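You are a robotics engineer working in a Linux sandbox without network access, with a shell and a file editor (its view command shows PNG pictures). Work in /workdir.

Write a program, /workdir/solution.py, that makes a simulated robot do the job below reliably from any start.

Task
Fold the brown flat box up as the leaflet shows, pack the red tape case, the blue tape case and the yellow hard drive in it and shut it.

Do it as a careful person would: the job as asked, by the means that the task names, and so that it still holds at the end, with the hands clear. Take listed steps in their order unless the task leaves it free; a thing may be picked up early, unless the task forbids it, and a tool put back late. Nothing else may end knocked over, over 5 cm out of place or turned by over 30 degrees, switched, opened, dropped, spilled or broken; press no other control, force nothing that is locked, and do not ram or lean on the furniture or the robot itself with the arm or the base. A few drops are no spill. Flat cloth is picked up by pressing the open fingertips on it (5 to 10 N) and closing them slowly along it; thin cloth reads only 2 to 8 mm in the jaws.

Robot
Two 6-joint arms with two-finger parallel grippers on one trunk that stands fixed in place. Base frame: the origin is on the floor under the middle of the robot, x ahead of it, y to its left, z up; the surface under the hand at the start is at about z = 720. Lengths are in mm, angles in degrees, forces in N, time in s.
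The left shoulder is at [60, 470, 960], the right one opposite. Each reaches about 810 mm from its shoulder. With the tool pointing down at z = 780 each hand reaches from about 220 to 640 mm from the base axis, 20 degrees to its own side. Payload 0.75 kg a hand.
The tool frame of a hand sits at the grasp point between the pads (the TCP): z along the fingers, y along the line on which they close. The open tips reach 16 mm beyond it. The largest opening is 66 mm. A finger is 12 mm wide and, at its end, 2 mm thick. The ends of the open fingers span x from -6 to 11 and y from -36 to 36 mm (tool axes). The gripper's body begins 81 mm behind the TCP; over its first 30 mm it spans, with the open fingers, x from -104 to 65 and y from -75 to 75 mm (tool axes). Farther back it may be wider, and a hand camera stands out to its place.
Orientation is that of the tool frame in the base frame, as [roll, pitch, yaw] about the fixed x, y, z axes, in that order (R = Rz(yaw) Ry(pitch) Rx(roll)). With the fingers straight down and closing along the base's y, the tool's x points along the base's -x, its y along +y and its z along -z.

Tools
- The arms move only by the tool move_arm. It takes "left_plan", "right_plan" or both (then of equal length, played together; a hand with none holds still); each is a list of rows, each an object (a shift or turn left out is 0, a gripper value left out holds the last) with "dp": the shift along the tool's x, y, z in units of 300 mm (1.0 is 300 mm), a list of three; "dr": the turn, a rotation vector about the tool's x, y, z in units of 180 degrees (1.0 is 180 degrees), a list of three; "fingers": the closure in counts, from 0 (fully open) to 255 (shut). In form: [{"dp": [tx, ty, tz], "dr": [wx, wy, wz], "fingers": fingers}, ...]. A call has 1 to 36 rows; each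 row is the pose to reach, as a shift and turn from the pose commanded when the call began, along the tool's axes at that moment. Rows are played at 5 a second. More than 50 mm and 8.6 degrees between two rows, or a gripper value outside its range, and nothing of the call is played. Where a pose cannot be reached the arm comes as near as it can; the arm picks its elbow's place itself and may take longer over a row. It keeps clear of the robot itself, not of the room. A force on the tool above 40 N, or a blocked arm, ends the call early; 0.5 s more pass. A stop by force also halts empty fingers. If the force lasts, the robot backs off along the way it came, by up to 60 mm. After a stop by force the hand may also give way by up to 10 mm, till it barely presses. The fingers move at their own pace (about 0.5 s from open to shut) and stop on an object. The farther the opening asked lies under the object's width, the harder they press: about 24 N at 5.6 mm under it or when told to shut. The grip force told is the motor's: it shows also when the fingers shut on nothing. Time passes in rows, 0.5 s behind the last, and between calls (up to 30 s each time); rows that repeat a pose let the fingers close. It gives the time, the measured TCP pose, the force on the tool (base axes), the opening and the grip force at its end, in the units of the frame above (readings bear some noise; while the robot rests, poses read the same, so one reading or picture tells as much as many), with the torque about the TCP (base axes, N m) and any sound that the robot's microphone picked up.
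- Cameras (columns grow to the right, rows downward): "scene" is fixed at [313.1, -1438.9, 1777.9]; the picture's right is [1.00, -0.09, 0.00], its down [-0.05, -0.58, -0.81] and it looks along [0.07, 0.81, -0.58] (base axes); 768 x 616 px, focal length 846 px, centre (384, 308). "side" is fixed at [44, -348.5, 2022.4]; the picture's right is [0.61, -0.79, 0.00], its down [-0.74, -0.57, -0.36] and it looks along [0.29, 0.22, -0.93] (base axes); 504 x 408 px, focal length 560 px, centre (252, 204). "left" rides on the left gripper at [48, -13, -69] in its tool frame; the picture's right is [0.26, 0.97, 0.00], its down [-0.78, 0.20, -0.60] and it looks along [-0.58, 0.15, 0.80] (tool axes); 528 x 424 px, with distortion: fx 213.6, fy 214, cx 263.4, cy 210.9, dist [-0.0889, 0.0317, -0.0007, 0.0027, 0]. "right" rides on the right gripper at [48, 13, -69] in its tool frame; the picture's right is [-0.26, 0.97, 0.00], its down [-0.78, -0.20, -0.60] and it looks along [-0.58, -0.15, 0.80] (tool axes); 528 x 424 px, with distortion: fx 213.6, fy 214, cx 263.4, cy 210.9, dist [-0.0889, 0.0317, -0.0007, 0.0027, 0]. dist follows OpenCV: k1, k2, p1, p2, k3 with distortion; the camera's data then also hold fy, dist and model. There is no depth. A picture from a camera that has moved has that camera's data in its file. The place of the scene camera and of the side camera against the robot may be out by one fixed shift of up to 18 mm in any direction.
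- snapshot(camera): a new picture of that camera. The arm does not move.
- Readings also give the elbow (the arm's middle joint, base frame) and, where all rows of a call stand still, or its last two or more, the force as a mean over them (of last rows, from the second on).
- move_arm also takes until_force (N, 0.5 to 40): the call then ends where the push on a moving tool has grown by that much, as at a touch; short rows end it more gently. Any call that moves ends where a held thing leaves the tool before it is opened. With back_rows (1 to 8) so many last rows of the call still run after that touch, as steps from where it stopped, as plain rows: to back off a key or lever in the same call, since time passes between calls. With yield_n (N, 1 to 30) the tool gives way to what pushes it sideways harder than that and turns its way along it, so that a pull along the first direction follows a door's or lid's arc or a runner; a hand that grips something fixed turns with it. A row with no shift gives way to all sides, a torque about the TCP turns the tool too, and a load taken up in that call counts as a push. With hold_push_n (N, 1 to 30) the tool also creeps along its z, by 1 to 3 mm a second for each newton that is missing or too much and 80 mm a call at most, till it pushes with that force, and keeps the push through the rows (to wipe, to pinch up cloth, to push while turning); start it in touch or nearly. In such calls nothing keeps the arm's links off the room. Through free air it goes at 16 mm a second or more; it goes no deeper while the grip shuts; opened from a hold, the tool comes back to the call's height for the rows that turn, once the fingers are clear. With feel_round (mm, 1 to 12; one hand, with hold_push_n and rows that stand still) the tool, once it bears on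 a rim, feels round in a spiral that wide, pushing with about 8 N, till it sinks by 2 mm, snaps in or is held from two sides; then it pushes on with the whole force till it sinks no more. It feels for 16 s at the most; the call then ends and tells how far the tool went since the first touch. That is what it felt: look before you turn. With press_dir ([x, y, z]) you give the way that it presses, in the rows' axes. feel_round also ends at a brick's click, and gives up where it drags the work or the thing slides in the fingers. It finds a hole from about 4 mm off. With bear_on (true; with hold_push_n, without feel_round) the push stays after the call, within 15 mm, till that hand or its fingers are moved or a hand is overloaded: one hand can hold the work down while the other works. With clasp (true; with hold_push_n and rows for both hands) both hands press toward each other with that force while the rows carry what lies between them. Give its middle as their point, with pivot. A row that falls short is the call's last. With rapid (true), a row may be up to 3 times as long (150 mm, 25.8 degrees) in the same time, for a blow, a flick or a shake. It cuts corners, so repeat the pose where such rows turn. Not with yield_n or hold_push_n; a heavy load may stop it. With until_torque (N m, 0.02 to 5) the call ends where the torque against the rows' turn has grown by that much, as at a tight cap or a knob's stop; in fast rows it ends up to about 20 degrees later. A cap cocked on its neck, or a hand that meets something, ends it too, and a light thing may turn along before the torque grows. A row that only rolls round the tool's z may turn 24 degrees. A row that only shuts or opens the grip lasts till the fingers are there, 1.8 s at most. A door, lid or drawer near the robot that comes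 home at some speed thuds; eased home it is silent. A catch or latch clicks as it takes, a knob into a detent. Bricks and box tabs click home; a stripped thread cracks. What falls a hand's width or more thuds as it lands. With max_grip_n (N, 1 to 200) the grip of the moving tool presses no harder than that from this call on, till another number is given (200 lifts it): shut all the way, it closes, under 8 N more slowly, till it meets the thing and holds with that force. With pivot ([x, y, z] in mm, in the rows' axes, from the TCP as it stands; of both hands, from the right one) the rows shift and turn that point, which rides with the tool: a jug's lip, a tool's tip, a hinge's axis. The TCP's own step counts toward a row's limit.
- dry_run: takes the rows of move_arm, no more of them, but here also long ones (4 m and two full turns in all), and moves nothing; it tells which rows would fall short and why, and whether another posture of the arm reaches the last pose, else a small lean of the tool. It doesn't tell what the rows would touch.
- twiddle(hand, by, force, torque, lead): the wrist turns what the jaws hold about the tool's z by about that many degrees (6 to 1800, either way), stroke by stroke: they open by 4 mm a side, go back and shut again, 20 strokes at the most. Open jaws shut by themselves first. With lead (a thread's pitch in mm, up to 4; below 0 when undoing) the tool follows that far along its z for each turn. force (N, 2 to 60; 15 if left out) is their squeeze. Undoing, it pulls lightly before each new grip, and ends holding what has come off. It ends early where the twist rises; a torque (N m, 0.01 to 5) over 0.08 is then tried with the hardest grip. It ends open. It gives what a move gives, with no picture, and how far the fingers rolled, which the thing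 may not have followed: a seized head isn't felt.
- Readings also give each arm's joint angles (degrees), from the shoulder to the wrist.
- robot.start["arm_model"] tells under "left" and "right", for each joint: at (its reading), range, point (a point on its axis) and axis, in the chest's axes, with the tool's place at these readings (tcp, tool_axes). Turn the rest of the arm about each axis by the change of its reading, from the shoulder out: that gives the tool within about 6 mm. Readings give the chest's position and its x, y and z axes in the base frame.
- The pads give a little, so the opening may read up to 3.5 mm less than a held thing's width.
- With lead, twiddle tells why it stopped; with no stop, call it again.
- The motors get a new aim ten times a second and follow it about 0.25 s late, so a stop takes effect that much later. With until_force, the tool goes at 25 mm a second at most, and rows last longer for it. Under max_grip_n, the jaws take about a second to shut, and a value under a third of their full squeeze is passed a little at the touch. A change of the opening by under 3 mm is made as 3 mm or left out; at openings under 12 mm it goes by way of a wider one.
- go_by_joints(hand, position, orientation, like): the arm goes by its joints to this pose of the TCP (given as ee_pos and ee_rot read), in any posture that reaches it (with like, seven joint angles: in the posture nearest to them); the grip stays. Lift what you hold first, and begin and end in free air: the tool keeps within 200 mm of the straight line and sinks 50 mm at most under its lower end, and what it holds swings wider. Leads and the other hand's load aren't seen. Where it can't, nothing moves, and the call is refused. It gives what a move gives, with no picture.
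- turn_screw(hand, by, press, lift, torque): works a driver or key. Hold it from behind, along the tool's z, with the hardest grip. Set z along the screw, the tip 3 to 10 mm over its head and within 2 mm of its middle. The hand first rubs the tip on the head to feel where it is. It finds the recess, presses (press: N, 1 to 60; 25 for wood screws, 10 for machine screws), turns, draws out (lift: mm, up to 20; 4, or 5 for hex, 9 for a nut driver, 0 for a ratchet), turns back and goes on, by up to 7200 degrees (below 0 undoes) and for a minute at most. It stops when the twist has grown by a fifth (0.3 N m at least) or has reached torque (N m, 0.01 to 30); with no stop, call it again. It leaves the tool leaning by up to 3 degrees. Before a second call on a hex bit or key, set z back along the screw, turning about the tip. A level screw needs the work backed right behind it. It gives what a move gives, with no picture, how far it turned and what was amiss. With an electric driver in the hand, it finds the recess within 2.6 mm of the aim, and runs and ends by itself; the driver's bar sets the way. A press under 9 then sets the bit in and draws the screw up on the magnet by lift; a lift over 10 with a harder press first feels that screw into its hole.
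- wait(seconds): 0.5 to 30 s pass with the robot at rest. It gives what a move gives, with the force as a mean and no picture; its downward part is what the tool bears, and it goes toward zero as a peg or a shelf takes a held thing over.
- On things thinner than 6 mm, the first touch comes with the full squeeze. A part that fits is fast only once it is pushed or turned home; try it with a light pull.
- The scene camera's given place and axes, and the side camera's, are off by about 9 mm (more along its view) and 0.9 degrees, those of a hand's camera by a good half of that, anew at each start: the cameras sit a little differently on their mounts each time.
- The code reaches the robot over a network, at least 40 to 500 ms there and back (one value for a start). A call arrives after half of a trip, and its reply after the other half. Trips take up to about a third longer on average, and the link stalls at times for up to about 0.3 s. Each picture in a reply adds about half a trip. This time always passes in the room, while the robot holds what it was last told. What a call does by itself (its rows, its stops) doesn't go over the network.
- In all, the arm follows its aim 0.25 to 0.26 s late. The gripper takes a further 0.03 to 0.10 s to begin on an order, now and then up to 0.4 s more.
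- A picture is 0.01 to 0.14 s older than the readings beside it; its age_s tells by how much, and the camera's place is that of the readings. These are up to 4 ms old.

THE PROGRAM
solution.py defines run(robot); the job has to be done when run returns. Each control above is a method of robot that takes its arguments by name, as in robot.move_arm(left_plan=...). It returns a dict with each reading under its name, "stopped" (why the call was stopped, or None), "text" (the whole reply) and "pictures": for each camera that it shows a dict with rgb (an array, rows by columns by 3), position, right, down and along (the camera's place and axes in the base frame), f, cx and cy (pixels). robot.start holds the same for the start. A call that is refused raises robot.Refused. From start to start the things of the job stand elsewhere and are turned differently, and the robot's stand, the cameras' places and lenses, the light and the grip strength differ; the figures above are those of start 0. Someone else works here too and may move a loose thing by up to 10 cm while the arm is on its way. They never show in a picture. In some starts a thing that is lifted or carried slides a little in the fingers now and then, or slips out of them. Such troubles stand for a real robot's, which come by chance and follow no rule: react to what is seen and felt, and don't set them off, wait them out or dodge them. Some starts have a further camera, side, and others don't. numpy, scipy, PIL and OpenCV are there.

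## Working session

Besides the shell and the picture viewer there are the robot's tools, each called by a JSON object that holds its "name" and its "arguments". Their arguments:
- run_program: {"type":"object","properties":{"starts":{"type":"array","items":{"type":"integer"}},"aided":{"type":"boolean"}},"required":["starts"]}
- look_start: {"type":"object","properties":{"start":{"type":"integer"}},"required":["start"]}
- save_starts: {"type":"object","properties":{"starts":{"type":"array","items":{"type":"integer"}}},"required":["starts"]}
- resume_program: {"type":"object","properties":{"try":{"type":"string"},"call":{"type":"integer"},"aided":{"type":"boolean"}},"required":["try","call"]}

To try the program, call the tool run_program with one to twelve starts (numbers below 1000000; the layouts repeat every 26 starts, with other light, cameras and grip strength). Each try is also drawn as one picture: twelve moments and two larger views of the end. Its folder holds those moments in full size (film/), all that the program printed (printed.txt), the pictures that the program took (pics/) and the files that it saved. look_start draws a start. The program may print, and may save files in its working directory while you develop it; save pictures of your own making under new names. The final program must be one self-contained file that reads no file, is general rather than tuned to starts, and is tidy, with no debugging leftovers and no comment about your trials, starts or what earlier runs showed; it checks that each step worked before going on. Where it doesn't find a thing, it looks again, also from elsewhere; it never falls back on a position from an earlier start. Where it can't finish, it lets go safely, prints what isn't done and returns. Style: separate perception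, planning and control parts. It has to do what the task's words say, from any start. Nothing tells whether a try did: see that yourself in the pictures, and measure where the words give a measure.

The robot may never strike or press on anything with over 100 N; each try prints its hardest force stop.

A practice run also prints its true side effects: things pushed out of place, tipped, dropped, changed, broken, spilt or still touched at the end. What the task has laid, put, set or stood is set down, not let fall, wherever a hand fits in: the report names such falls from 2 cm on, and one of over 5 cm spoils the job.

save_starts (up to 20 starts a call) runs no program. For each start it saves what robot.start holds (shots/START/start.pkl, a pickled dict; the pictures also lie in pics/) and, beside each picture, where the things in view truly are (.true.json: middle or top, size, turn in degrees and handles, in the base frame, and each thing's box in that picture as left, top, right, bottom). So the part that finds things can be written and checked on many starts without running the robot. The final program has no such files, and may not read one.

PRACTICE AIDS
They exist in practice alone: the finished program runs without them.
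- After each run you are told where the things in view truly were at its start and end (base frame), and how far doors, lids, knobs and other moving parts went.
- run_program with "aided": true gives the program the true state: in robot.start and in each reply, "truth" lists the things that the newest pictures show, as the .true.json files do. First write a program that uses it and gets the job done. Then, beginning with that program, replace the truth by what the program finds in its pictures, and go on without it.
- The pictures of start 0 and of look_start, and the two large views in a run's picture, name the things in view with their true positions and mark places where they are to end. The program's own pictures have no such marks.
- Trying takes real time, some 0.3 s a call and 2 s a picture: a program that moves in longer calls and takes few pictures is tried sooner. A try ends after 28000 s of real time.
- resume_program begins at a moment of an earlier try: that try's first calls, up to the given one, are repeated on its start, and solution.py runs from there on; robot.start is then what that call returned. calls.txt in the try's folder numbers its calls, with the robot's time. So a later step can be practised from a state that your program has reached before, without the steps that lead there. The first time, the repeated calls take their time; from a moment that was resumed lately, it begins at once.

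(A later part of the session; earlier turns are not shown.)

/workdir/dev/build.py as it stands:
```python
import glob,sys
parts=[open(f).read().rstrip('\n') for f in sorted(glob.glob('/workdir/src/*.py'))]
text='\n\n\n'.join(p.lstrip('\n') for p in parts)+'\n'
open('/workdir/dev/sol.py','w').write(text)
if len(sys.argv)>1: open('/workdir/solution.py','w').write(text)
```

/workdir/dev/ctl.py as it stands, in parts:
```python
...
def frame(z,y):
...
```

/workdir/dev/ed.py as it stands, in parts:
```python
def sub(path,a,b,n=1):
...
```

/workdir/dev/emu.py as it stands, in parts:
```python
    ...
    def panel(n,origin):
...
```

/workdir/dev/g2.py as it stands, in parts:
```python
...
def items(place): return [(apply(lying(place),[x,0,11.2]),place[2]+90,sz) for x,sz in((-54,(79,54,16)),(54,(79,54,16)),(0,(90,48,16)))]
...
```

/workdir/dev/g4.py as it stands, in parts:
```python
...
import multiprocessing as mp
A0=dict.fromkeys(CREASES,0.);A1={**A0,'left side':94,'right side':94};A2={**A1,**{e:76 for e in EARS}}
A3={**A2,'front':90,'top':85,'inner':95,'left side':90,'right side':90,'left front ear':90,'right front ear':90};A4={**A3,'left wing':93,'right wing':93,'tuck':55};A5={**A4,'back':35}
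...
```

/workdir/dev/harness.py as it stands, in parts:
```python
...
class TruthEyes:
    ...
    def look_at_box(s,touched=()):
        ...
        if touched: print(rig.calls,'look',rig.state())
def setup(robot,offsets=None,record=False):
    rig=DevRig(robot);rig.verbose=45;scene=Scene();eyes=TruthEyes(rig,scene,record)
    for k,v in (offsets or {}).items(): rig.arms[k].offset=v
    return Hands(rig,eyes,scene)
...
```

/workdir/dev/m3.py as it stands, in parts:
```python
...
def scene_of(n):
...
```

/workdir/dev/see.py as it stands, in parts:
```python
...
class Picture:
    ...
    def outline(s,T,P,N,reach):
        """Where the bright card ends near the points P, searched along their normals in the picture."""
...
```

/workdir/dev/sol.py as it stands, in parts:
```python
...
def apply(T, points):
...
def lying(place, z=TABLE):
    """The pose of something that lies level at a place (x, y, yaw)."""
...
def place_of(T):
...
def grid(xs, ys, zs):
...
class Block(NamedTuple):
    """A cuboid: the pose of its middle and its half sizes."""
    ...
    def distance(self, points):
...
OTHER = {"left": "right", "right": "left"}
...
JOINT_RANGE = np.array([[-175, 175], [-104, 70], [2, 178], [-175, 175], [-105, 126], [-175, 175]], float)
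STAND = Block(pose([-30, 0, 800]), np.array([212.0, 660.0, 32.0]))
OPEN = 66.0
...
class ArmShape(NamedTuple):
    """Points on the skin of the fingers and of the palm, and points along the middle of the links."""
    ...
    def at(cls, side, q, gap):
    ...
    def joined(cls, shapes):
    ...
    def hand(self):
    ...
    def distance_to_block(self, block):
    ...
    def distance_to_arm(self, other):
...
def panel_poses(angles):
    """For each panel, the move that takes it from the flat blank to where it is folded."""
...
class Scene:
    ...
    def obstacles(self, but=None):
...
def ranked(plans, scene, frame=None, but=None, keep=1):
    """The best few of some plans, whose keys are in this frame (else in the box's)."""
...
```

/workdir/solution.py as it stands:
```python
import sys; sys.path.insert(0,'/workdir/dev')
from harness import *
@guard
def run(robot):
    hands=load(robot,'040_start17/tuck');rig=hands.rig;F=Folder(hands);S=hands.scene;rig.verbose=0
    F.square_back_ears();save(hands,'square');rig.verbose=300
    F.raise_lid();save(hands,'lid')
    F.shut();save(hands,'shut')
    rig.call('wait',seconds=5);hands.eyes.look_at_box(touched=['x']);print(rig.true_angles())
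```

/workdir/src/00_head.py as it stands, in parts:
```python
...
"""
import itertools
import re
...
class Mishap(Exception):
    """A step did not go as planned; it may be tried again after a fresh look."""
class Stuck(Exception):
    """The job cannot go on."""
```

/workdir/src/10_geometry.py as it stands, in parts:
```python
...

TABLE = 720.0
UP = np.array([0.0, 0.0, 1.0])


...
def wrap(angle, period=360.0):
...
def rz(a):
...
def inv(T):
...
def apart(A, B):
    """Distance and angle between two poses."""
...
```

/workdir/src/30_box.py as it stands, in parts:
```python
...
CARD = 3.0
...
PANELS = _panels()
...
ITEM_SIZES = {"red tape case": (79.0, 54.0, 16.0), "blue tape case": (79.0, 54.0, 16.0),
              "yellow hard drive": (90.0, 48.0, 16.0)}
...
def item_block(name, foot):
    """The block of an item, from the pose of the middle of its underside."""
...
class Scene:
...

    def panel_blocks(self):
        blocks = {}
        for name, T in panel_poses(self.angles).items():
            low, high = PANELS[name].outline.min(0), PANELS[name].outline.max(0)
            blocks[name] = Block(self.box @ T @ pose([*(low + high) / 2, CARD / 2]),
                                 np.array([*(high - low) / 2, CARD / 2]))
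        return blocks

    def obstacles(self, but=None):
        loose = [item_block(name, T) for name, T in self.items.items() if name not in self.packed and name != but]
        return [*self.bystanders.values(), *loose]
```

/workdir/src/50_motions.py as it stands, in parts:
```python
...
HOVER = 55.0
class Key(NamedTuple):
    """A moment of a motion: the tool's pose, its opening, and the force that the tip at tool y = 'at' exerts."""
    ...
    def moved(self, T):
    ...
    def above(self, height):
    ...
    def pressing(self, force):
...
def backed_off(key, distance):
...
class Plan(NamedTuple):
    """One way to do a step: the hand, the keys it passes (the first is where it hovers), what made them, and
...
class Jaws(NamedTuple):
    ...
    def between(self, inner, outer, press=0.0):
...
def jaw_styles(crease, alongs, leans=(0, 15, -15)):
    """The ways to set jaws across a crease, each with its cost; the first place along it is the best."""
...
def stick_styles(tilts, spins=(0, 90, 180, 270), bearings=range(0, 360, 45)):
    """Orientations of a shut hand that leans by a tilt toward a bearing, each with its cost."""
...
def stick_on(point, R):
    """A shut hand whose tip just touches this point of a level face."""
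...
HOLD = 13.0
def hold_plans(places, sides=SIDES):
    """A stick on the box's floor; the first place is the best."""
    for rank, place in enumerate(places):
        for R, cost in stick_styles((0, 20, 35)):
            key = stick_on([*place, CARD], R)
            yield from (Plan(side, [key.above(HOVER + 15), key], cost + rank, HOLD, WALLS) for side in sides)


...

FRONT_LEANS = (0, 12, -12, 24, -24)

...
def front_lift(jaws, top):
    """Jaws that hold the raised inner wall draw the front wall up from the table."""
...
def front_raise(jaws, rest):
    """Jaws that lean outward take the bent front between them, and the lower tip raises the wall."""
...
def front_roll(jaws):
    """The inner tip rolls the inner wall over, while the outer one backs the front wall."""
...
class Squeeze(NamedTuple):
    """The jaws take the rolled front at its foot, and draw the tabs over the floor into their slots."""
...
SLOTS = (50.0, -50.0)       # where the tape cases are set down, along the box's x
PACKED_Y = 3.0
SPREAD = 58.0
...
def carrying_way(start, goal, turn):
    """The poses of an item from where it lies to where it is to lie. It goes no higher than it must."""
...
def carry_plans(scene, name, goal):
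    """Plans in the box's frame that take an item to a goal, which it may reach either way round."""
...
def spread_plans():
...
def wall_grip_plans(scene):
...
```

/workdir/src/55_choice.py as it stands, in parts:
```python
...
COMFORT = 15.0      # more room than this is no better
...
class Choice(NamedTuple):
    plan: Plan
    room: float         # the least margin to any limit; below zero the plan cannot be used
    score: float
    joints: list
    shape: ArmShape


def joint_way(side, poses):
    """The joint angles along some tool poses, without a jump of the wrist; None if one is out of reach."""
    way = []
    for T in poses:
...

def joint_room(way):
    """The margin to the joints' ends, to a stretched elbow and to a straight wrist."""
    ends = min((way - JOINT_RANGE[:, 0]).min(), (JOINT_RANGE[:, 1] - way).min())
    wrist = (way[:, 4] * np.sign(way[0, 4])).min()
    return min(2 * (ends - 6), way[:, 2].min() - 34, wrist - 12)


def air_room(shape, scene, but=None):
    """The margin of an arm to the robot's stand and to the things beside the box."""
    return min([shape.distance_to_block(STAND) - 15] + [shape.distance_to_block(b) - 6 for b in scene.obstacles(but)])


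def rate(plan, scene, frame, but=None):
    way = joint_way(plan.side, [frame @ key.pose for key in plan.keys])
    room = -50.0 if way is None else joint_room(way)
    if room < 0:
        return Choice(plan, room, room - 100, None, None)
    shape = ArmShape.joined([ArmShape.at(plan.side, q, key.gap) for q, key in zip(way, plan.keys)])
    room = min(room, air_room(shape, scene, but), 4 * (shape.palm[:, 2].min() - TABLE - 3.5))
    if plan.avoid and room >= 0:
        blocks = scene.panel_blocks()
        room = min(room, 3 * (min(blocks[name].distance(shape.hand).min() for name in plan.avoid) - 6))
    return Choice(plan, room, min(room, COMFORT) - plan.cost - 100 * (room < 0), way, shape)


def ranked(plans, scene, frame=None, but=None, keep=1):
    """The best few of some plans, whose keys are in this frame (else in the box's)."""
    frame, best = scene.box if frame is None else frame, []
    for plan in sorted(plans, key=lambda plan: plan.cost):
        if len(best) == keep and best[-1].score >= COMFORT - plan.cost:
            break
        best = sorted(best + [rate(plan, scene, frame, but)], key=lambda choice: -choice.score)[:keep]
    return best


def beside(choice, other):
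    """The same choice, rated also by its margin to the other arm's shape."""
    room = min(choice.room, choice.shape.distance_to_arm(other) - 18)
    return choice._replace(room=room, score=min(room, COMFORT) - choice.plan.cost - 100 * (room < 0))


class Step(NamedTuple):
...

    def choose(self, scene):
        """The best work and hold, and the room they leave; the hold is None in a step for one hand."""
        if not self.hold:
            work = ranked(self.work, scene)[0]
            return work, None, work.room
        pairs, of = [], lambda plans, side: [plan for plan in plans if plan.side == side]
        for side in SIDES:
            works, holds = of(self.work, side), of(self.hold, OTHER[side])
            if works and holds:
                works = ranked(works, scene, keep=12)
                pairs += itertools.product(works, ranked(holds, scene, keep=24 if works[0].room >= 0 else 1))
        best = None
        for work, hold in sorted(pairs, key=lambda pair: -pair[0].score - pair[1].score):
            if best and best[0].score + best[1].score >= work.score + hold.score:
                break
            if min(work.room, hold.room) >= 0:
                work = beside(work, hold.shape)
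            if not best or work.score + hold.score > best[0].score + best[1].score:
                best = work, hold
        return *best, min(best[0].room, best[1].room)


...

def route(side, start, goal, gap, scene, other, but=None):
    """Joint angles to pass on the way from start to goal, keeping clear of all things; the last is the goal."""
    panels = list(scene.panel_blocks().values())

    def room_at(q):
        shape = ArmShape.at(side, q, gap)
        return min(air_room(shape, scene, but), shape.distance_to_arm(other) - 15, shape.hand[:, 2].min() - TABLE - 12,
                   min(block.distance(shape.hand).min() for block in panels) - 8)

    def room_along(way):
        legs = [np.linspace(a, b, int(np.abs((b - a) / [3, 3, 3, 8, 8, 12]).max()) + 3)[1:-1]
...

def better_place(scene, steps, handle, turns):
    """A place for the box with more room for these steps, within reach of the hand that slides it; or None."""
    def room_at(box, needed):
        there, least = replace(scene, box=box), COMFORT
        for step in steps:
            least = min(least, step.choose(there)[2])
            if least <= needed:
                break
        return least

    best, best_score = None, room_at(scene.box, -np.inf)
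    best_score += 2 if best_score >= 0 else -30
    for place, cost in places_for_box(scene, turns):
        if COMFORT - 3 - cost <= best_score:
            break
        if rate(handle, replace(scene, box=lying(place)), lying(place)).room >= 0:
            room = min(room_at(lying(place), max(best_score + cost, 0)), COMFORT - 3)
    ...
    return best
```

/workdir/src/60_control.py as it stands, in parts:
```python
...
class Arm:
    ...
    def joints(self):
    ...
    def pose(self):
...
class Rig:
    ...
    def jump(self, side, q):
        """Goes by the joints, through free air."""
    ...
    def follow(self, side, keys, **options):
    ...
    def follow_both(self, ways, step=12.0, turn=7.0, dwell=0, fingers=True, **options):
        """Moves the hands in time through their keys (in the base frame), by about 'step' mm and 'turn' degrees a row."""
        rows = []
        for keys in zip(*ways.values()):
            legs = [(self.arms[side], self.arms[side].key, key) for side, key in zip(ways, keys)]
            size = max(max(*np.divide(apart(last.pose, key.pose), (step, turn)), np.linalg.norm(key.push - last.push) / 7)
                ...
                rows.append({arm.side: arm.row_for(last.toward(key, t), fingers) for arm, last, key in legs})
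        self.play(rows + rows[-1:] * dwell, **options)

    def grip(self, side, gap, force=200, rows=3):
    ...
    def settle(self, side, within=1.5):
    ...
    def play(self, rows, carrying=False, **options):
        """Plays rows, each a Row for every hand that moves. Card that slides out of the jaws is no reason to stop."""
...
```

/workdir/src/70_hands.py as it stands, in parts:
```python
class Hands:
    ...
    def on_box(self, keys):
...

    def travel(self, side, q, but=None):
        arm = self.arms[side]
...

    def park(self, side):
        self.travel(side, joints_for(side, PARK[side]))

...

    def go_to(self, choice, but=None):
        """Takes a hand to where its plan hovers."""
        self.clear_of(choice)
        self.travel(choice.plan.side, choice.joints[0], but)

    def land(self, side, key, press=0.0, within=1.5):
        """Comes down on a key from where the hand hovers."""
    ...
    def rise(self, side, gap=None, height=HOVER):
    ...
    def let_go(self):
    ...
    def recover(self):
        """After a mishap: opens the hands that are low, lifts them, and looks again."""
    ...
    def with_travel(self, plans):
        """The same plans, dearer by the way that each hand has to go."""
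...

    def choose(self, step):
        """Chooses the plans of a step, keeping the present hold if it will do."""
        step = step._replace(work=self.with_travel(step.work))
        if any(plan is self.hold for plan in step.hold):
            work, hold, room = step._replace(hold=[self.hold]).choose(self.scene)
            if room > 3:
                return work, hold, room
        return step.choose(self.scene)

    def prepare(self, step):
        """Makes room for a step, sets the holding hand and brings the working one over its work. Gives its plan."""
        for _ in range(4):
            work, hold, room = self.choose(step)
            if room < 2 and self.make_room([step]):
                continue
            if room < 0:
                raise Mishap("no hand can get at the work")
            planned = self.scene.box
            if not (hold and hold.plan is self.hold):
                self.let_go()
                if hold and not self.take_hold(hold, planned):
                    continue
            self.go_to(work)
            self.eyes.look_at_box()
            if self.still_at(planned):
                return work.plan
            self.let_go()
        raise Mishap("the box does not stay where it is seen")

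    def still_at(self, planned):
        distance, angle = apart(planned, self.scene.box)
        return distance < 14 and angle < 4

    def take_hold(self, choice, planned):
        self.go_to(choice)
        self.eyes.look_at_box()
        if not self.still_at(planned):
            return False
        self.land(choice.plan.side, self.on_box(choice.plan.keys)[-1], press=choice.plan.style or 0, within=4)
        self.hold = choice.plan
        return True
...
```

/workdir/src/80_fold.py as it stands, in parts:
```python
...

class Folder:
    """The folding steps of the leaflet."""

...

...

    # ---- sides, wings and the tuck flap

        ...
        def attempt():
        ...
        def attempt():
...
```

View /workdir/start0/pics/000_scene.png

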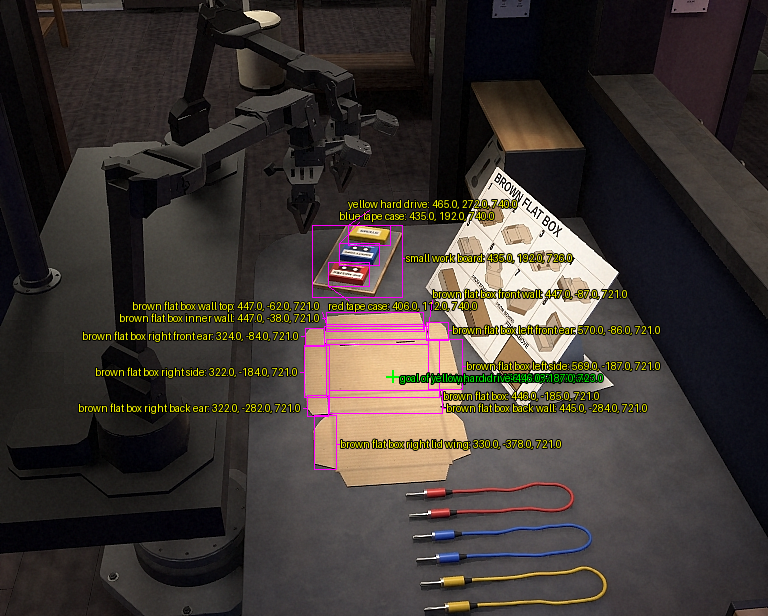

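```bash
cd /workdir/dev; python3 build.py; time python3 why.py lift roll; cat g1.py g2.py f3.py; grep -h "^4[0-9][0-9] " ../runs/039_start17/printed.txt | head -30 | cut -c1-170
```

```text
lift (340, -100, 180) room -0 | work l c9.3 ends 2 elbow 8 wrist -0 stand -37 arm -34 | hold r c0.0 
lift (380, -60, 180) room -0 | work l c5.3 ends 6 elbow 10 wrist -0 arm -27 | hold r c0.0 
lift (380, -20, 180) room -1 | work l c5.3 wrist -1 arm -26 | hold r c0.0 
lift (380, -60, 210) room -50 | work l unreachable | hold r c0.0 
lift (380, -60, 150) room -7 | work l c5.3 ends -7 elbow -3 arm -46 | hold r c0.0 
lift (420, -20, 180) room -0 | work l c5.3 ends -0 elbow 6 wrist 7 arm -47 | hold r c0.0 
lift (420, -60, 195) room -16 | work l c9.3 ends -16 elbow -10 wrist 7 stand -4 arm -34 | hold r c0.0 
roll (340, -100, 180) room -2 | work l c0.0 ends -2 elbow 9 arm -21 | hold r c0.0 
roll (380, -60, 180) room -14 | work l c4.0 ends -14 elbow -3 arm -18 | hold r c0.0 
roll (380, -20, 180) room -6 | work l c4.0 ends 7 arm -6 | hold r c2.0 
roll (380, -60, 210) room -6 | work l c4.0 ends 9 wrist 6 arm -6 | hold r c2.0 
roll (380, -60, 150) room -12 | work l c0.0 ends -12 elbow -1 arm -21 | hold r c0.0 
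roll (420, -20, 180) room -10 | work l c4.0 ends -10 elbow 2 arm -19 | hold r c0.0 
roll (420, -60, 195) room -4 | work l c0.0 ends -4 elbow 7 wrist 7 arm -21 | hold r c0.0 
from harness import *
from emu import Emu
def start(place=(380,-60,-170),mu=.9,mut=.55,kc=1.5,items=(),**A0):
    A=dict(sideR=90,sideL=90,fearR=90,fearL=90,bearR=76,bearL=74,top=90,front=90,inner=90,wingR=93,wingL=93,tuck=98);A.update(A0)
    robot=Emu(place,mu=mu,mut=mut,kc=kc,angles=A,items=items);robot.film=True;hands=setup(robot);hands.rig.verbose=0;hands.eyes.look_at_box()
    return robot,hands
if __name__=='__main__':
    robot,hands=start();F=Folder(hands);hands.rig.verbose=0
    t=time.time();F.square_back_ears();print(time.time()-t)
    hands.rig.verbose=300;F.raise_lid();robot.frames=[];F.shut();print(robot.angles())
    B=robot.B();robot.draw('e',[B[:3,1],UP],apply(B,[0,20,100]),scale=.9,frames=robot.frames[len(robot.frames)//3:])
from g1 import *
def items(place): return [(apply(lying(place),[x,0,11.2]),place[2]+90,sz) for x,sz in((-54,(79,54,16)),(54,(79,54,16)),(0,(90,48,16)))]
if __name__=='__main__':
    place=(380,-60,-170)
    robot,hands=start(place,items=items(place),bearR=90,bearL=90,back=35,tuck=55);F=Folder(hands);hands.rig.verbose=300
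    try:F.lower_lid();fr=robot.frames;robot.frames=[];F.press_lid();print({k:round(v) for k,v in robot.angles().items()})
    except Mishap as e: print(e);fr=robot.frames
    B=lying(place);robot.draw("e",[B[:3,1],UP],apply(B,[0,0,80]),scale=1.3,frames=fr[-80:])
from harness import *
from emu import Emu
import io,contextlib
def trial(place=(380,-40,180),sides=(88,78),top=44,front=0,mu=.9,kc=1.5,err=(0,0,0),film=None,verbose=0):
    A=dict(sideR=sides[0],sideL=sides[1],fearR=74,fearL=74,bearR=74,bearL=74,top=top,front=front)
    robot=Emu(place,mu=mu,kc=kc,angles=A);robot.film=True;hands=setup(robot);F=Folder(hands);hands.rig.verbose=verbose
    look=hands.eyes.look_at_box
    def noisy(touched=()): look(touched);hands.scene.box=hands.scene.box@pose([0,err[0],err[1]]);hands.scene.angles['top']+=err[2]
    hands.eyes.look_at_box=noisy;log=[]
    def until(done,attempt,what,tries):
        if not done(): attempt();a=robot.angles();log.append('%.0f/%.0f/%.0f'%(a['front'],a['top'],a['inner']))
    F.until=until
    with contextlib.redirect_stdout(sys.stdout if verbose else io.StringIO()) as o:
        noisy()
        try: F.close_front();tag=''
        except Mishap as e: tag='!'+str(e)[:30]
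    C=robot.B()@crease_frame('front')
    if film: robot.draw(film,[C[:3,0],[0,0,1]],apply(C,[0,0,50]),n=24,cols=6,size=(250,220),scale=1.6,only=('floor','top','front','inner','fearL'),frames=[f for f in robot.frames if f[0]>film_from])
    return '%s %s%s F%2.0f'%(' '.join(log),'OK' if robot.latched else '--',tag,robot.peak)
def job(kw): return trial(**kw)
def table(rows,variants=(dict(),dict(mu=.7),dict(err=(2,1,3)),dict(err=(-2,-1,-3)))):
    import multiprocessing as mp
    with mp.Pool(2) as pool:
        for row in rows: print(row,' | '.join(pool.map(job,[{**kw,**row} for kw in variants],1)),flush=True)
if __name__=='__main__': table([dict(top=t) for t in (44,53)]+[dict(place=(380,-200,180))])
445 l9 tip [0 -61 5] miss [0 -1 -1] F [2 -9 8] gap 36 | box [365, 56] -152.0 fr=88 to=98 in=42 rs=90 rfe=90 ls=90 lfe=90
446 l8 tip [0 -74 6] miss [5 -9 -1] F [2 8 -5] gap 8 | box [359, 60] -151.0 to=71 in=109
447 l5 tip [0 -74 6] miss [4 -8 0] F [4 -11 22] gap 9 | box [359, 60] -151.0 to=77 in=104
448 l3 tip [0 -74 5] miss [4 -8 -0] F [3 -10 24] gap 9 | box [359, 60] -151.0 to=80 in=100
449 l2 tip [0 -74 6] miss [2 -6 -2] F [1 -5 2] gap 9 | box [361, 59] -152.0 
450 l2 tip [-3 -68 8] miss [-1 1 0] F [0 3 -2] gap 30 | box [361, 59] -152.0 
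451 l7 tip [-3 -70 63] miss [-1 -2 0] F [-0 0 -2] gap 30 | box [361, 59] -152.0 
456 look box [362, 59] -152.0 
real	0m2.071s
user	0m1.941s
sys	0m0.117s
```

```bash
cd /workdir/dev; cat > h1.py <<'EOF'
from m3 import *
import multiprocessing as mp
sol.JOINT_RANGE[1,1]=71.5
LE=(0,12,-12,24,-24,34,-34)
def plans(kind):
    for jaws,cost in jaw_styles('front',(0,),LE):
        sq=Squeeze.of(jaws)
        if kind=='sq': keys=front_roll(jaws)[3:]+sq.down[1:]+sq.seat
        if kind=='raise': keys=front_raise(jaws,28)[1::2]+front_roll(jaws)[:3:2]
        if kind=='all': keys=front_raise(jaws,28)[1::2]+front_roll(jaws)[::2]+sq.down[1:]+sq.seat
        if kind=='lift': k=front_lift(jaws,65);keys=[backed_off(k[0],40),k[0],k[3],k[-1]]
        yield Plan('left',keys,cost,jaws)
A2={**dict.fromkeys(CREASES,0.),'left side':94,'right side':94,**{e:76 for e in EARS}}
ANG={'sq':{**A2,'front':90,'top':80,'inner':60},'raise':{**A2,'front':28,'top':65},'all':{**A2,'front':28,'top':65},'lift':{**A2,'top':65}}
def broom(S,place):
    poses = panel_poses(S.angles)
    rim = [apply(poses[name], np.column_stack([points, np.zeros(len(points))])) for name, panel in PANELS.items() for points in [np.linspace(panel.outline, np.roll(panel.outline, -1, 0), 6).reshape(-1, 2)]]
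    P=apply(lying(place),np.vstack(rim));fl=apply(lying(place),grid((-103,103),(-76,76),[0]))
    return min([fl[:,0].min()-185]+[b.distance(P).min() for b in S.obstacles()])
def job(n):
    S=scene_of(n);here=place_of(S.box);e=apply(S.box,[[-81,299,0],[81,299,0]])[:,1].min()
    S.bystanders['leads']=Block(lying([600,e-25-120,0],724),np.array([210,120,5.]));out='%2d %s'%(n,np.r_[here[:2],here[2]%360].round())
    for kind in ('lift','raise','sq','all'):
        P=list(plans(kind));S.angles=ANG[kind];best=(-99,)
        for x in range(300,470,20):
          for yaw in range(140,231,10):
            for y in range(100,-260,-10):
                if broom(S,(x,y,yaw))>8:
                    for yy in (y,y-15,y-30,y-50,y-80):
                        if broom(S,(x,yy,yaw))>8:
                            c=ranked(P,replace(S,box=lying((x,yy,yaw))))[0]
                            if c.room>best[0]: best=(c.room,x,yy,yaw,c.plan.style.lean)
                            if c.joints is None: break
                    break
            if best[0]>10: break
          if best[0]>10: break
        out+=' | %s %.0f %s'%(kind,best[0],best[1:])
    return out
if __name__=='__main__':
    for o in mp.Pool(2).imap(job,[0,4,5,6,11,12,14,15,18,19,23,24,25,2]): print(o,flush=True)
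EOF
time python3 h1.py
```

```text
 0 [ 446. -185.  179.] | lift 11 (320, -80, 160, -12) | raise 26 (300, -130, 180, 12) | sq 24 (300, -60, 180, 0) | all 16 (300, -50, 180, 12)
 4 [ 410. -228.  158.] | lift -6 (460, -120, 140, -34) | raise 7 (440, -150, 180, -12) | sq 2 (320, -170, 160, -34) | all -1 (300, -150, 180, -34)
 5 [ 481. -235.  154.] | lift 13 (340, -115, 140, -24) | raise 27 (300, -120, 180, 12) | sq 24 (300, -70, 180, 0) | all 14 (320, -100, 160, -12)
 6 [ 449. -180.  171.] | lift 11 (320, -85, 160, -12) | raise 27 (300, -120, 180, 12) | sq 24 (300, -70, 180, 0) | all 10 (300, -100, 180, 0)
11 [ 420. -126.  155.] | lift 13 (320, -80, 160, -12) | raise 26 (300, -130, 180, 12) | sq 24 (300, -70, 180, 0) | all 10 (300, -100, 180, 0)
12 [ 440. -154.  176.] | lift 14 (360, -110, 140, -24) | raise 10 (300, -170, 180, 0) | sq 16 (320, -100, 160, -12) | all 12 (320, -110, 160, -12)
14 [ 405. -250.  150.] | lift 6 (340, -155, 140, -34) | raise 19 (300, -150, 180, 12) | sq 17 (300, -105, 180, -12) | all 8 (340, -120, 140, -24)
15 [ 462. -174.  189.] | lift 9 (360, -150, 140, -34) | raise 18 (300, -115, 180, 12) | sq 20 (300, -80, 180, 0) | all 10 (300, -100, 180, 0)
18 [ 491. -222.  164.] | lift 10 (300, -60, 180, 0) | raise 27 (300, -120, 180, 12) | sq 24 (300, -70, 180, 0) | all 24 (300, -40, 180, 12)
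19 [ 489. -257.  191.] | lift 6 (360, -140, 140, -34) | raise 26 (300, -125, 180, 12) | sq 17 (300, -105, 180, -12) | all 10 (320, -70, 160, -12)
23 [ 413. -169.  167.] | lift 10 (380, -130, 140, -34) | raise 17 (300, -160, 180, 12) | sq 22 (300, -75, 180, 0) | all 14 (340, -120, 140, -24)
24 [ 390. -127.  151.] | lift 10 (300, -60, 180, 0) | raise 27 (300, -120, 180, 12) | sq 24 (300, -60, 180, 0) | all 14 (320, -100, 160, -12)
25 [ 446. -188.  159.] | lift 18 (340, -110, 140, -24) | raise 24 (300, -140, 180, 12) | sq 24 (300, -70, 180, 0) | all 12 (320, -110, 160, -12)
 2 [ 514. -208.  188.] | lift 10 (300, -60, 180, 0) | raise 26 (300, -130, 180, 12) | sq 24 (300, -70, 180, 0) | all 21 (300, -50, 180, 12)
real	0m26.085s
user	0m39.948s
sys	0m0.326s
```

```bash
cd /workdir
grep -n -B12 -A8 -i "out of reach\|force" runs/040_start17/printed.txt | cut -c1-190 | head -70
```

```text
1-473 look box [357, 58] -153.0 
2-491 look box [352, 55] -154.0 rw=4
3-507 look box [350, 54] -154.0 rw=25
4-539 look box [330, 36] -164.0 rw=95
5-the left wing: a pose is out of the right hand's reach
6:TEXT 552 stopped in row 4 (right hand): the force on the tool passed its limit at 40 N (the readings are from after the stop); the commanded pose is now the measured one
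7:fold the left wing up: the right arm was stopped: stopped in row 4 (right hand): the force on the tool passed its limit at 40 N (the readings are from after the stop); the commanded pose i
8-575 look box [331, 35] -164.0 lw=14
9-TEXT 586 stopped in row 21 (right hand): the held thing left the tool; the commanded pose is now the measured one
10-TEXT 587 stopped in row 1 (right hand): the held thing left the tool; the commanded pose is now the measured one
11-596 look box [329, 32] -164.0 lw=92
12-saved wings at call 596 t 760.8
13-613 look box [331, 23] -164.0 tu=2
14-630 look box [333, 20] -164.0 tu=26
15-646 look box [333, 18] -164.0 tu=98
```

```bash
cd /workdir; sed -n '536,556p' runs/040_start17/calls.txt | cut -c1-220; cat dev/last.sh; cat dev/ed.py dev/build.py
```

```text
536 683.2 s snapshot
537 683.5 s snapshot
538 683.7 s snapshot
539 684.0 s snapshot
540 685.7 s go_by_joints
541 685.8 s snapshot
542 686.1 s snapshot
543 686.3 s snapshot
544 686.5 s snapshot
545 688.1 s move_arm
546 689.0 s move_arm
547 689.8 s move_arm
548 690.9 s move_arm
549 692.4 s move_arm
550 698.0 s move_arm
551 699.5 s move_arm
552 700.9 s move_arm
553 703.2 s move_arm
554 703.3 s snapshot
555 703.6 s snapshot
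556 703.8 s snapshot
#!/bin/bash
d=$(ls -d /workdir/runs/* | tail -${1:-1} | head -1); echo $d; grep -v '^ *$' $d/printed.txt | cut -c1-${2:-260}
def sub(path,a,b,n=1):
    path='/workdir/'+path;s=open(path).read();assert a in s,(path,a);open(path,'w').write(s.replace(a,b,n))
def between(path,a,b,new):
    path='/workdir/'+path;s=open(path).read();i=s.index(a);j=s.index(b,i) if b else len(s);open(path,'w').write(s[:i]+new+s[j:])
import glob,sys
parts=[open(f).read().rstrip('\n') for f in sorted(glob.glob('/workdir/src/*.py'))]
text='\n\n\n'.join(p.lstrip('\n') for p in parts)+'\n'
open('/workdir/dev/sol.py','w').write(text)
if len(sys.argv)>1: open('/workdir/solution.py','w').write(text)
```

```bash
cd /workdir/dev; cat > /tmp/p1.py <<'EOF'
from ed import *
# ---- scene
between('src/30_box.py','    def obstacles(self',None,'''    def pose_of(self, item=None):
        return self.box if item is None else self.items[item]

    def obstacles(self):
        loose = {name: item_block(name, T) for name, T in self.items.items() if name not in self.packed}
        return {**self.bystanders, **loose}
''')
# ---- choice
between('src/55_choice.py','def joint_room','def route','''def joint_room(way):
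    """The margin to the joints' ends, to a stretched elbow and to a straight wrist."""
    ends = min((way - JOINT_RANGE[:, 0]).min(), (JOINT_RANGE[:, 1] - way).min())
    wrist = (way[:, 4] * np.sign(way[0, 4])).min()
    return min(2 * (ends - 4.5), way[:, 2].min() - 30, wrist - 11)


def air_room(shape, scene, item=None):
    """The margin of an arm to the robot's stand and to the things beside the box, but for an item that it takes."""
    room = shape.distance_to_block(STAND) - 15
    for name, block in scene.obstacles().items():
        if name != item:
            part = shape._replace(fingers=shape.palm) if item and name == "board" else shape
            room = min(room, part.distance_to_block(block) - 6)
    return room


def score(room, cost):
    return min(room, COMFORT) - cost - 100 * (room < 0)


def rate(plan, scene, item=None):
    way = joint_way(plan.side, [scene.box @ key.pose for key in plan.keys])
    room = -50.0 if way is None else joint_room(way)
    if room < 0:
        return Choice(plan, room, None, None)
    shape = ArmShape.joined([ArmShape.at(plan.side, q, key.gap) for q, key in zip(way, plan.keys)])
    room = min(room, air_room(shape, scene, item), 4 * (shape.palm[:, 2].min() - TABLE - 3.5))
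    if plan.avoid and room >= 0:
        blocks = scene.panel_blocks(plan.avoid)
        room = min(room, 3 * (min(block.distance(shape.hand).min() for block in blocks) - 6))
    return Choice(plan, room, way, shape)


def ranked(plans, scene, item=None, keep=1):
    """The best few of some plans."""
    best = []
    for plan in sorted(plans, key=lambda plan: plan.cost):
        if len(best) == keep and best[-1].score >= COMFORT - plan.cost:
            break
        best = sorted(best + [rate(plan, scene, item)], key=lambda choice: -choice.score)[:keep]
    return best


class Step(NamedTuple):
    """The plans for the working hand and, if one is needed, for the hand that holds the box meanwhile.

    For taking an item, 'work' is a function that makes the plans from the scene.
    """
    work: object
    hold: list = ()
    item: str = None

    def plans(self, scene):
        return self.work(scene) if callable(self.work) else self.work

    def choose(self, scene):
        """The best work and hold, and the room they leave; the hold is None in a step for one hand."""
        works = ranked(self.plans(scene), scene, self.item, keep=8 if self.hold else 1)
        if not self.hold or works[0].room < 0:
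            return works[0], None, works[0].room
        plans, holds, best, best_score = sorted(self.hold, key=lambda plan: plan.cost), {}, (works[0], None, -50.0), -np.inf
        for work in works:
            for index, plan in enumerate(plans):
                if work.room < 0 or work.score - plan.cost <= best_score:
                    break
                if plan.side != work.plan.side:
                    hold = holds[index] = holds.get(index) or rate(plan, scene)
                    room = min(work.room, hold.room)
                    if room >= 0 and score(room, work.plan.cost + plan.cost) > best_score:
                        room = min(room, work.shape.distance_to_arm(hold.shape) - 18)
                    if score(room, work.plan.cost + plan.cost) > best_score:
                        best, best_score = (work, hold, room), score(room, work.plan.cost + plan.cost)
        return best


def box_room(scene, places):
    """The margins of the box, were it at these places, to the table's edge and to the things round it."""
    poses = panel_poses(scene.angles)
    rim = np.vstack([apply(poses[name], np.column_stack([points, np.zeros(len(points))]))
                     for name, panel in PANELS.items()
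                     for points in [np.linspace(panel.outline, np.roll(panel.outline, -1, 0), 5)[1:].reshape(-1, 2)]])
    points = np.array([apply(lying(place), np.vstack([[0, 200, 0], rim])) for place in places])
    supported = np.minimum(points[:, 0, 0] - TABLE_EDGE, places[:, 0] - TABLE_EDGE - 85)
    return np.min([supported] + [block.distance(points).min(1) for block in (STAND, *scene.obstacles().values())], 0)


def ways_for_box(scene, turning):
    """The ways along which the box can be slid, each a list of places, with its cost; the cheapest comes first."""
    here, pitch = place_of(scene.box), np.array([15.0, 15.0, 8.0])
    cells = grid(range(-16, 15), range(-12, 24), range(-9, 10) if turning else [0])
    places = here + cells * pitch
    wanted = (places[:, 0] < 530) & (places[:, 0] > 270) & (np.abs(wrap(places[:, 2] - 180)) < 48)
    room = box_room(scene, np.vstack([here, places[wanted]]))
    free = set(map(tuple, cells[wanted][room[1:] > min(room[0] - 2, 11)]))
    steps = [(step, np.linalg.norm(step * pitch * [1, 1, 2]) / 30) for step in grid(*[(-1, 0, 1)] * 3)]
    queue = [(0.0, [(0.0, 0.0, 0.0)])]
    free.discard(queue[0][1][0])
    while queue:
        cost, way = heapq.heappop(queue)
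        if cost:
            yield [here + np.multiply(cell, pitch) for cell in way[1:]], cost
        for step, length in steps:
            if (cell := tuple(way[-1] + step)) in free:
                free.remove(cell)
                heapq.heappush(queue, (cost + length, way + [cell]))


''')
between('src/55_choice.py','def better_place',None,'''def better_place(scene, steps, handles, turning):
    """The way to a place with more room for these steps, and the choice of a hand that can slide the box there."""
    def room_at(place, needed):
        there, least = replace(scene, box=lying(place)), COMFORT - 3
        for step in steps:
            least = min(least, step.choose(there)[2])
            if least <= needed:
                break
        return least

    def handle_for(way):
        moves = [inv(scene.box) @ lying(place) for place in way[::-3][::-1]]
        def carried(plan):
            return plan._replace(keys=plan.keys + [plan.keys[-1].moved(move) for move in moves] + [plan.keys[0].moved(moves[-1])],
                                 avoid=())
        return ranked([carried(plan) for plan in handles], scene)[0]

    best, best_score = None, room_at(place_of(scene.box), -np.inf)
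    best_score += 2 if best_score >= 0 else -40
    for way, cost in ways_for_box(scene, turning):
        if COMFORT - 3 - cost <= best_score:
            break
        room = room_at(way[-1], max(best_score + cost, 0))
        if room > 0 and room - cost > best_score and (handle := handle_for(way)).room >= 0:
            best, best_score = (way, handle), room - cost
    return best
''')
sub('src/55_choice.py','''    score: float
    joints: list
    shape: ArmShape
''','''    joints: list
    shape: ArmShape

    @property
    def score(self):
        return score(self.room, self.plan.cost)
''')
sub('src/55_choice.py','other, but=None):','other, item=None):')
sub('src/55_choice.py','air_room(shape, scene, but), shape.distance_to_arm(other) - 15','air_room(shape, scene, item), shape.distance_to_arm(other) - 15')
sub('src/55_choice.py','list(scene.panel_blocks().values())','scene.panel_blocks(PANELS)')
between('src/30_box.py','    def panel_blocks','    def pose_of','''    def panel_blocks(self, names):
        poses, blocks = panel_poses(self.angles), []
        for name in names:
            low, high = PANELS[name].outline.min(0), PANELS[name].outline.max(0)
            blocks.append(Block(self.box @ poses[name] @ pose([*(low + high) / 2, CARD / 2]),
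                                np.array([*(high - low) / 2, CARD / 2])))
        return blocks

''')
sub('src/10_geometry.py','TABLE = 720.0\n','TABLE = 720.0\nTABLE_EDGE = 205.0\n')
sub('src/00_head.py','import itertools','import copy\nimport heapq\nimport itertools')
# ---- motions
sub('src/50_motions.py','FRONT_LEANS = (0, 12, -12, 24, -24)','FRONT_LEANS = (0, 12, -12, 24, -24, 34, -34)')
sub('src/50_motions.py','''        for R, cost in stick_styles((0, 20, 35)):
            key = stick_on([*place, CARD], R)''','''        for R, cost in stick_styles((0, 22, 38)):
            key = stick_on([*place, CARD], R)''')
# ---- control
sub('src/60_control.py','''        rows = []
        for keys in zip(*ways.values()):
            legs = [(self.arms[side], self.arms[side].key, key) for side, key in zip(ways, keys)]''','''        rows, arms = [], {side: copy.copy(self.arms[side]) for side in ways}
        for keys in zip(*ways.values()):
            legs = [(arm, arm.key, key) for arm, key in zip(arms.values(), keys)]''')
sub('src/60_control.py','''        self.play(rows + rows[-1:] * dwell, **options)''','''        for side, arm in arms.items():
            vars(self.arms[side]).update(vars(arm))
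        self.play(rows + rows[-1:] * dwell, **options)''')
# ---- hands
between('src/70_hands.py','    def travel','    def park','''    def travel(self, side, q, item=None):
        arm = self.arms[side]
        if np.abs(q - arm.aim - arm.offset).max() > 1.5:
            for stop in route(side, arm.joints, q, arm.gap, self.scene, self.arms[OTHER[side]].shape, item):
                self.rig.jump(side, stop)

''')
sub('src/70_hands.py','def go_to(self, choice, but=None)','def go_to(self, choice, item=None)')
sub('src/70_hands.py','choice.joints[0], but)','choice.joints[0], item)')
between('src/70_hands.py','    def choose',None,'''    def choose(self, step):
        """Chooses the plans of a step, keeping the present hold if it will do."""
        step = step._replace(work=self.with_travel(step.plans(self.scene)))
        if any(plan is self.hold for plan in step.hold):
            work, hold, room = step._replace(hold=[self.hold]).choose(self.scene)
            if room > 3:
                return work, hold, room
        return step.choose(self.scene)

    def prepare(self, step, *later):
        """Makes room for a step, and if it can for later ones too; sets the holding hand and brings the working
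        one over its work. Gives that hand's plan."""
        moves = 0
        for _ in range(7):
            work, hold, room = self.choose(step)
            if room < (3 if moves < 2 else 0) and (later and self.make_room([step, *later]) or self.make_room([step])):
                moves += 1
                continue
            if room < 0:
                raise Mishap("no hand can get at the work")
            planned = self.scene.pose_of(step.item)
            if not (hold and hold.plan is self.hold):
                self.let_go()
                if hold and not self.take_hold(hold, planned):
                    continue
            if self.arrive(work, planned, step.item):
                return work.plan
            self.let_go()
        raise Mishap("things do not stay where they are seen")

    def arrive(self, choice, planned, item=None):
        """Takes a hand over its work and looks. Tells whether the box, or the item, is still where it was."""
        self.go_to(choice, item)
        if item:
            self.eyes.look_for_items()
        else:
            self.eyes.look_at_box()
        distance, angle = apart(planned, self.scene.pose_of(item))
        return distance < 14 and angle < (8 if item else 4)

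    def take_hold(self, choice, planned):
        if not self.arrive(choice, planned):
            return False
        self.land(choice.plan.side, self.on_box(choice.plan.keys)[-1], press=choice.plan.style or 0, within=4)
        self.hold = choice.plan
        return True

    def make_room(self, steps):
        """Slides the box to the nearest place that leaves these steps enough room. Tells whether there is one."""
        grips = list(wall_grip_plans(self.scene))
        found = better_place(self.scene, steps, self.with_travel(grips or FLOOR_HANDLES), turning=bool(grips))
        if found:
            way, choice = found
            self.let_go()
            if self.arrive(choice, self.scene.box):
                self.slide_box(choice.plan.side, choice.plan.keys[1], way, press=0 if grips else HOLD)
        return bool(found)

    def slide_box(self, side, key, way, press):
        self.land(side, key.moved(self.scene.box), press=press, within=3)
        if not press:
            self.rig.grip(side, 0)
        self.rig.follow(side, [key.pressing(press).moved(lying(place)) for place in way], step=16, turn=4, fingers=False)
        self.scene.move_box(lying(way[-1]))
        self.rig.grip(side, key.gap, rows=2)
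        self.rise(side)
        self.eyes.look_at_box()


FLOOR_HANDLES = [plan for plan in hold_plans([(0, 0), (60, 0)]) if plan.cost < 3.5]


class Worker:
    """What the parts of the job share."""

    def __init__(self, hands):
        self.hands, self.rig, self.eyes, self.scene = hands, hands.rig, hands.eyes, hands.scene
        self.angles = hands.scene.angles

    def until(self, done, attempt, what, tries):
        """Repeats an attempt until the pictures show that it is done."""
        for _ in range(tries):
            if done():
                return
            try:
                attempt()
            except Mishap as mishap:
                print(f"{what}: {mishap}")
                self.hands.recover()
        if not done():
            raise Stuck(f"could not {what}")
''')
sub('src/30_box.py','    def pose_of','''    def move_box(self, box):
        for name in self.packed:
            self.items[name] = box @ inv(self.box) @ self.items[name]
        self.box = box

    def pose_of''')
between('src/80_fold.py','class Folder','    # ---- sides','''class Folder(Worker):
    """The folding steps of the leaflet."""

''')
EOF
python3 /tmp/p1.py
cat > ../src/85_pack.py <<'EOF'
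class Packer(Worker):
    """Lays the three items side by side on the floor of the box."""

    def pack(self):
        *cases, drive = ITEM_SIZES
        self.eyes.look_for_items()
        for name, x in zip(cases, SLOTS):
            self.until(lambda: self.lies_in_box(name) and self.corners(name)[:, 0].dot([x] * 4) > 140 * abs(x),
                       lambda: self.bring(name, x), f"pack the {name}", 6)
        self.until(lambda: self.lies_in_box(drive), lambda: self.bring_between(drive, cases), f"pack the {drive}", 6)

    def corners(self, name):
        """The corners of an item's underside, in the box's frame."""
        length, width, _ = ITEM_SIZES[name]
        return apply(inv(self.scene.box) @ self.scene.items[name], grid((-0.5, 0.5), (-0.5, 0.5), [0]) * [length, width, 0])

    def lies_in_box(self, name):
        corners = self.corners(name)
        lengthwise = np.ptp(corners[:, 0]) < ITEM_SIZES[name][1] + 22
        return lengthwise and (np.abs(corners - [0, PACKED_Y, CARD]) < [95, 66, 5]).all()

    def lane(self, cases):
        """The middle and the width of the free strip between the tape cases."""
        high, low = self.corners(cases[0])[:, 0].min(), self.corners(cases[1])[:, 0].max()
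        return (high + low) / 2, high - low

    def bring_between(self, name, cases):
        if self.lane(cases)[1] < SPREAD + 2 and name not in self.scene.packed:
            self.spread()
        self.bring(name, self.lane(cases)[0])

    def spread(self):
        plan = self.hands.prepare(Step(list(spread_plans())))
        self.hands.land(plan.side, self.hands.on_box(plan.keys)[-1]._replace(gap=0.0))
        for gap in (30, 44, SPREAD):
            self.rig.grip(plan.side, gap, rows=2)
        self.hands.rise(plan.side, 44)
        self.eyes.look_for_items()

    def bring(self, name, x):
        hands, rig, scene, width = self.hands, self.rig, self.scene, ITEM_SIZES[name][1]
        goal = lying([x, PACKED_Y, 90], CARD)
        plan = hands.prepare(Step(lambda there: list(carry_plans(there, name, goal)), item=name))
        side, (grip, turn), arm = plan.side, plan.style, rig.arms[plan.side]
        turn += wrap(place_of(scene.box @ goal)[2] - place_of(scene.items[name])[2] - turn, 180)
        way = [Key(T @ grip, 0.0) for T in carrying_way(scene.items[name], scene.box @ goal, turn)]
        hands.land(side, way[0]._replace(gap=OPEN))
        rig.grip(side, 0, rows=4)
        self.check_hold(arm, name)
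        rig.follow(side, way[1:-1], step=14, fingers=False, carrying=True)
        self.check_hold(arm, name)
        self.eyes.look_at_box()
        end = scene.box @ goal @ pose(R=rz(180 * round((place_of(way[-1].pose @ inv(grip))[2] - place_of(scene.box @ goal)[2]) / 180)))
        key = Key(end @ grip, 0.0)
        rig.follow(side, [key.above(56), key.above(22)], fingers=False, carrying=True)
        rig.settle(side, 1.5)
        rig.follow(side, [key.above(6), key.pressing(2)], step=6, fingers=False, carrying=True)
        scene.items[name] = end
        rig.grip(side, width + 7)
        hands.rise(side, height=HOVER + 10)
        self.eyes.look_for_items()

    @staticmethod
    def check_hold(arm, name):
        if abs(arm.gap - ITEM_SIZES[name][1] + 1.5) > 5:
            raise Mishap(f"the {name} is not in the hand")
EOF
python3 - <<'EOF'
from ed import *
sub('dev/harness.py',"def setup(",'''    def look_for_items(s):
        s.look_at_box();S=s.scene;S.packed[:]=[n for n,T in S.items.items() if (np.abs((inv(S.box)@T)[:2,3])<[100,75]).all()]
        print(s.rig.calls,'items',*['%s %s'%(n[0],np.r_[(inv(S.box)@T)[:3,3],wrap(place_of(inv(S.box)@T)[2],180)].round()) for n,T in S.items.items() if n in S.packed])
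def setup(''')
EOF
python3 build.py; time python3 g4.py; cat g5.py
```

```text
import pickle,numpy as np,sys
P,N,R=pickle.load(open('/workdir/viz/maps.pkl','rb'));P=np.array(P);room=R[:,:,0]
ys=sorted(set(P[:,1]));print('rows x=340..500; blocks yaw 150..210; cols y',ys)
def show(names):
    r=room[:,[N.index(n) for n in names]].min(1).reshape(5,len(ys),5);print(names)
    for i in range(5): print('   '+' | '.join(''.join('.' if v<0 else '%d'%min(9,v) for v in r[i,:,k]) for k in range(5)))
for g in (['sR','sL'],['rfe','rbe','lfe','lbe'],['top'],['lift'],['roll'],['qR'],['qL'],['wR'],['wL'],['tu'],['raise'],['pack'],['shut'],N[2:]): show(g)Traceback (most recent call last):
  File "/tmp/p1.py", line 1, in <module>
    from ed import *
ModuleNotFoundError: No module named 'ed'
Traceback (most recent call last):
  File "/workdir/dev/g4.py", line 1, in <module>
    from harness import *
  File "/workdir/dev/harness.py", line 3, in <module>
    import sol
  File "/workdir/dev/sol.py", line 1571, in <module>
    class Packer(Worker):
                 ^^^^^^
NameError: name 'Worker' is not defined

real	0m1.602s
user	0m0.566s
sys	0m0.255s
```

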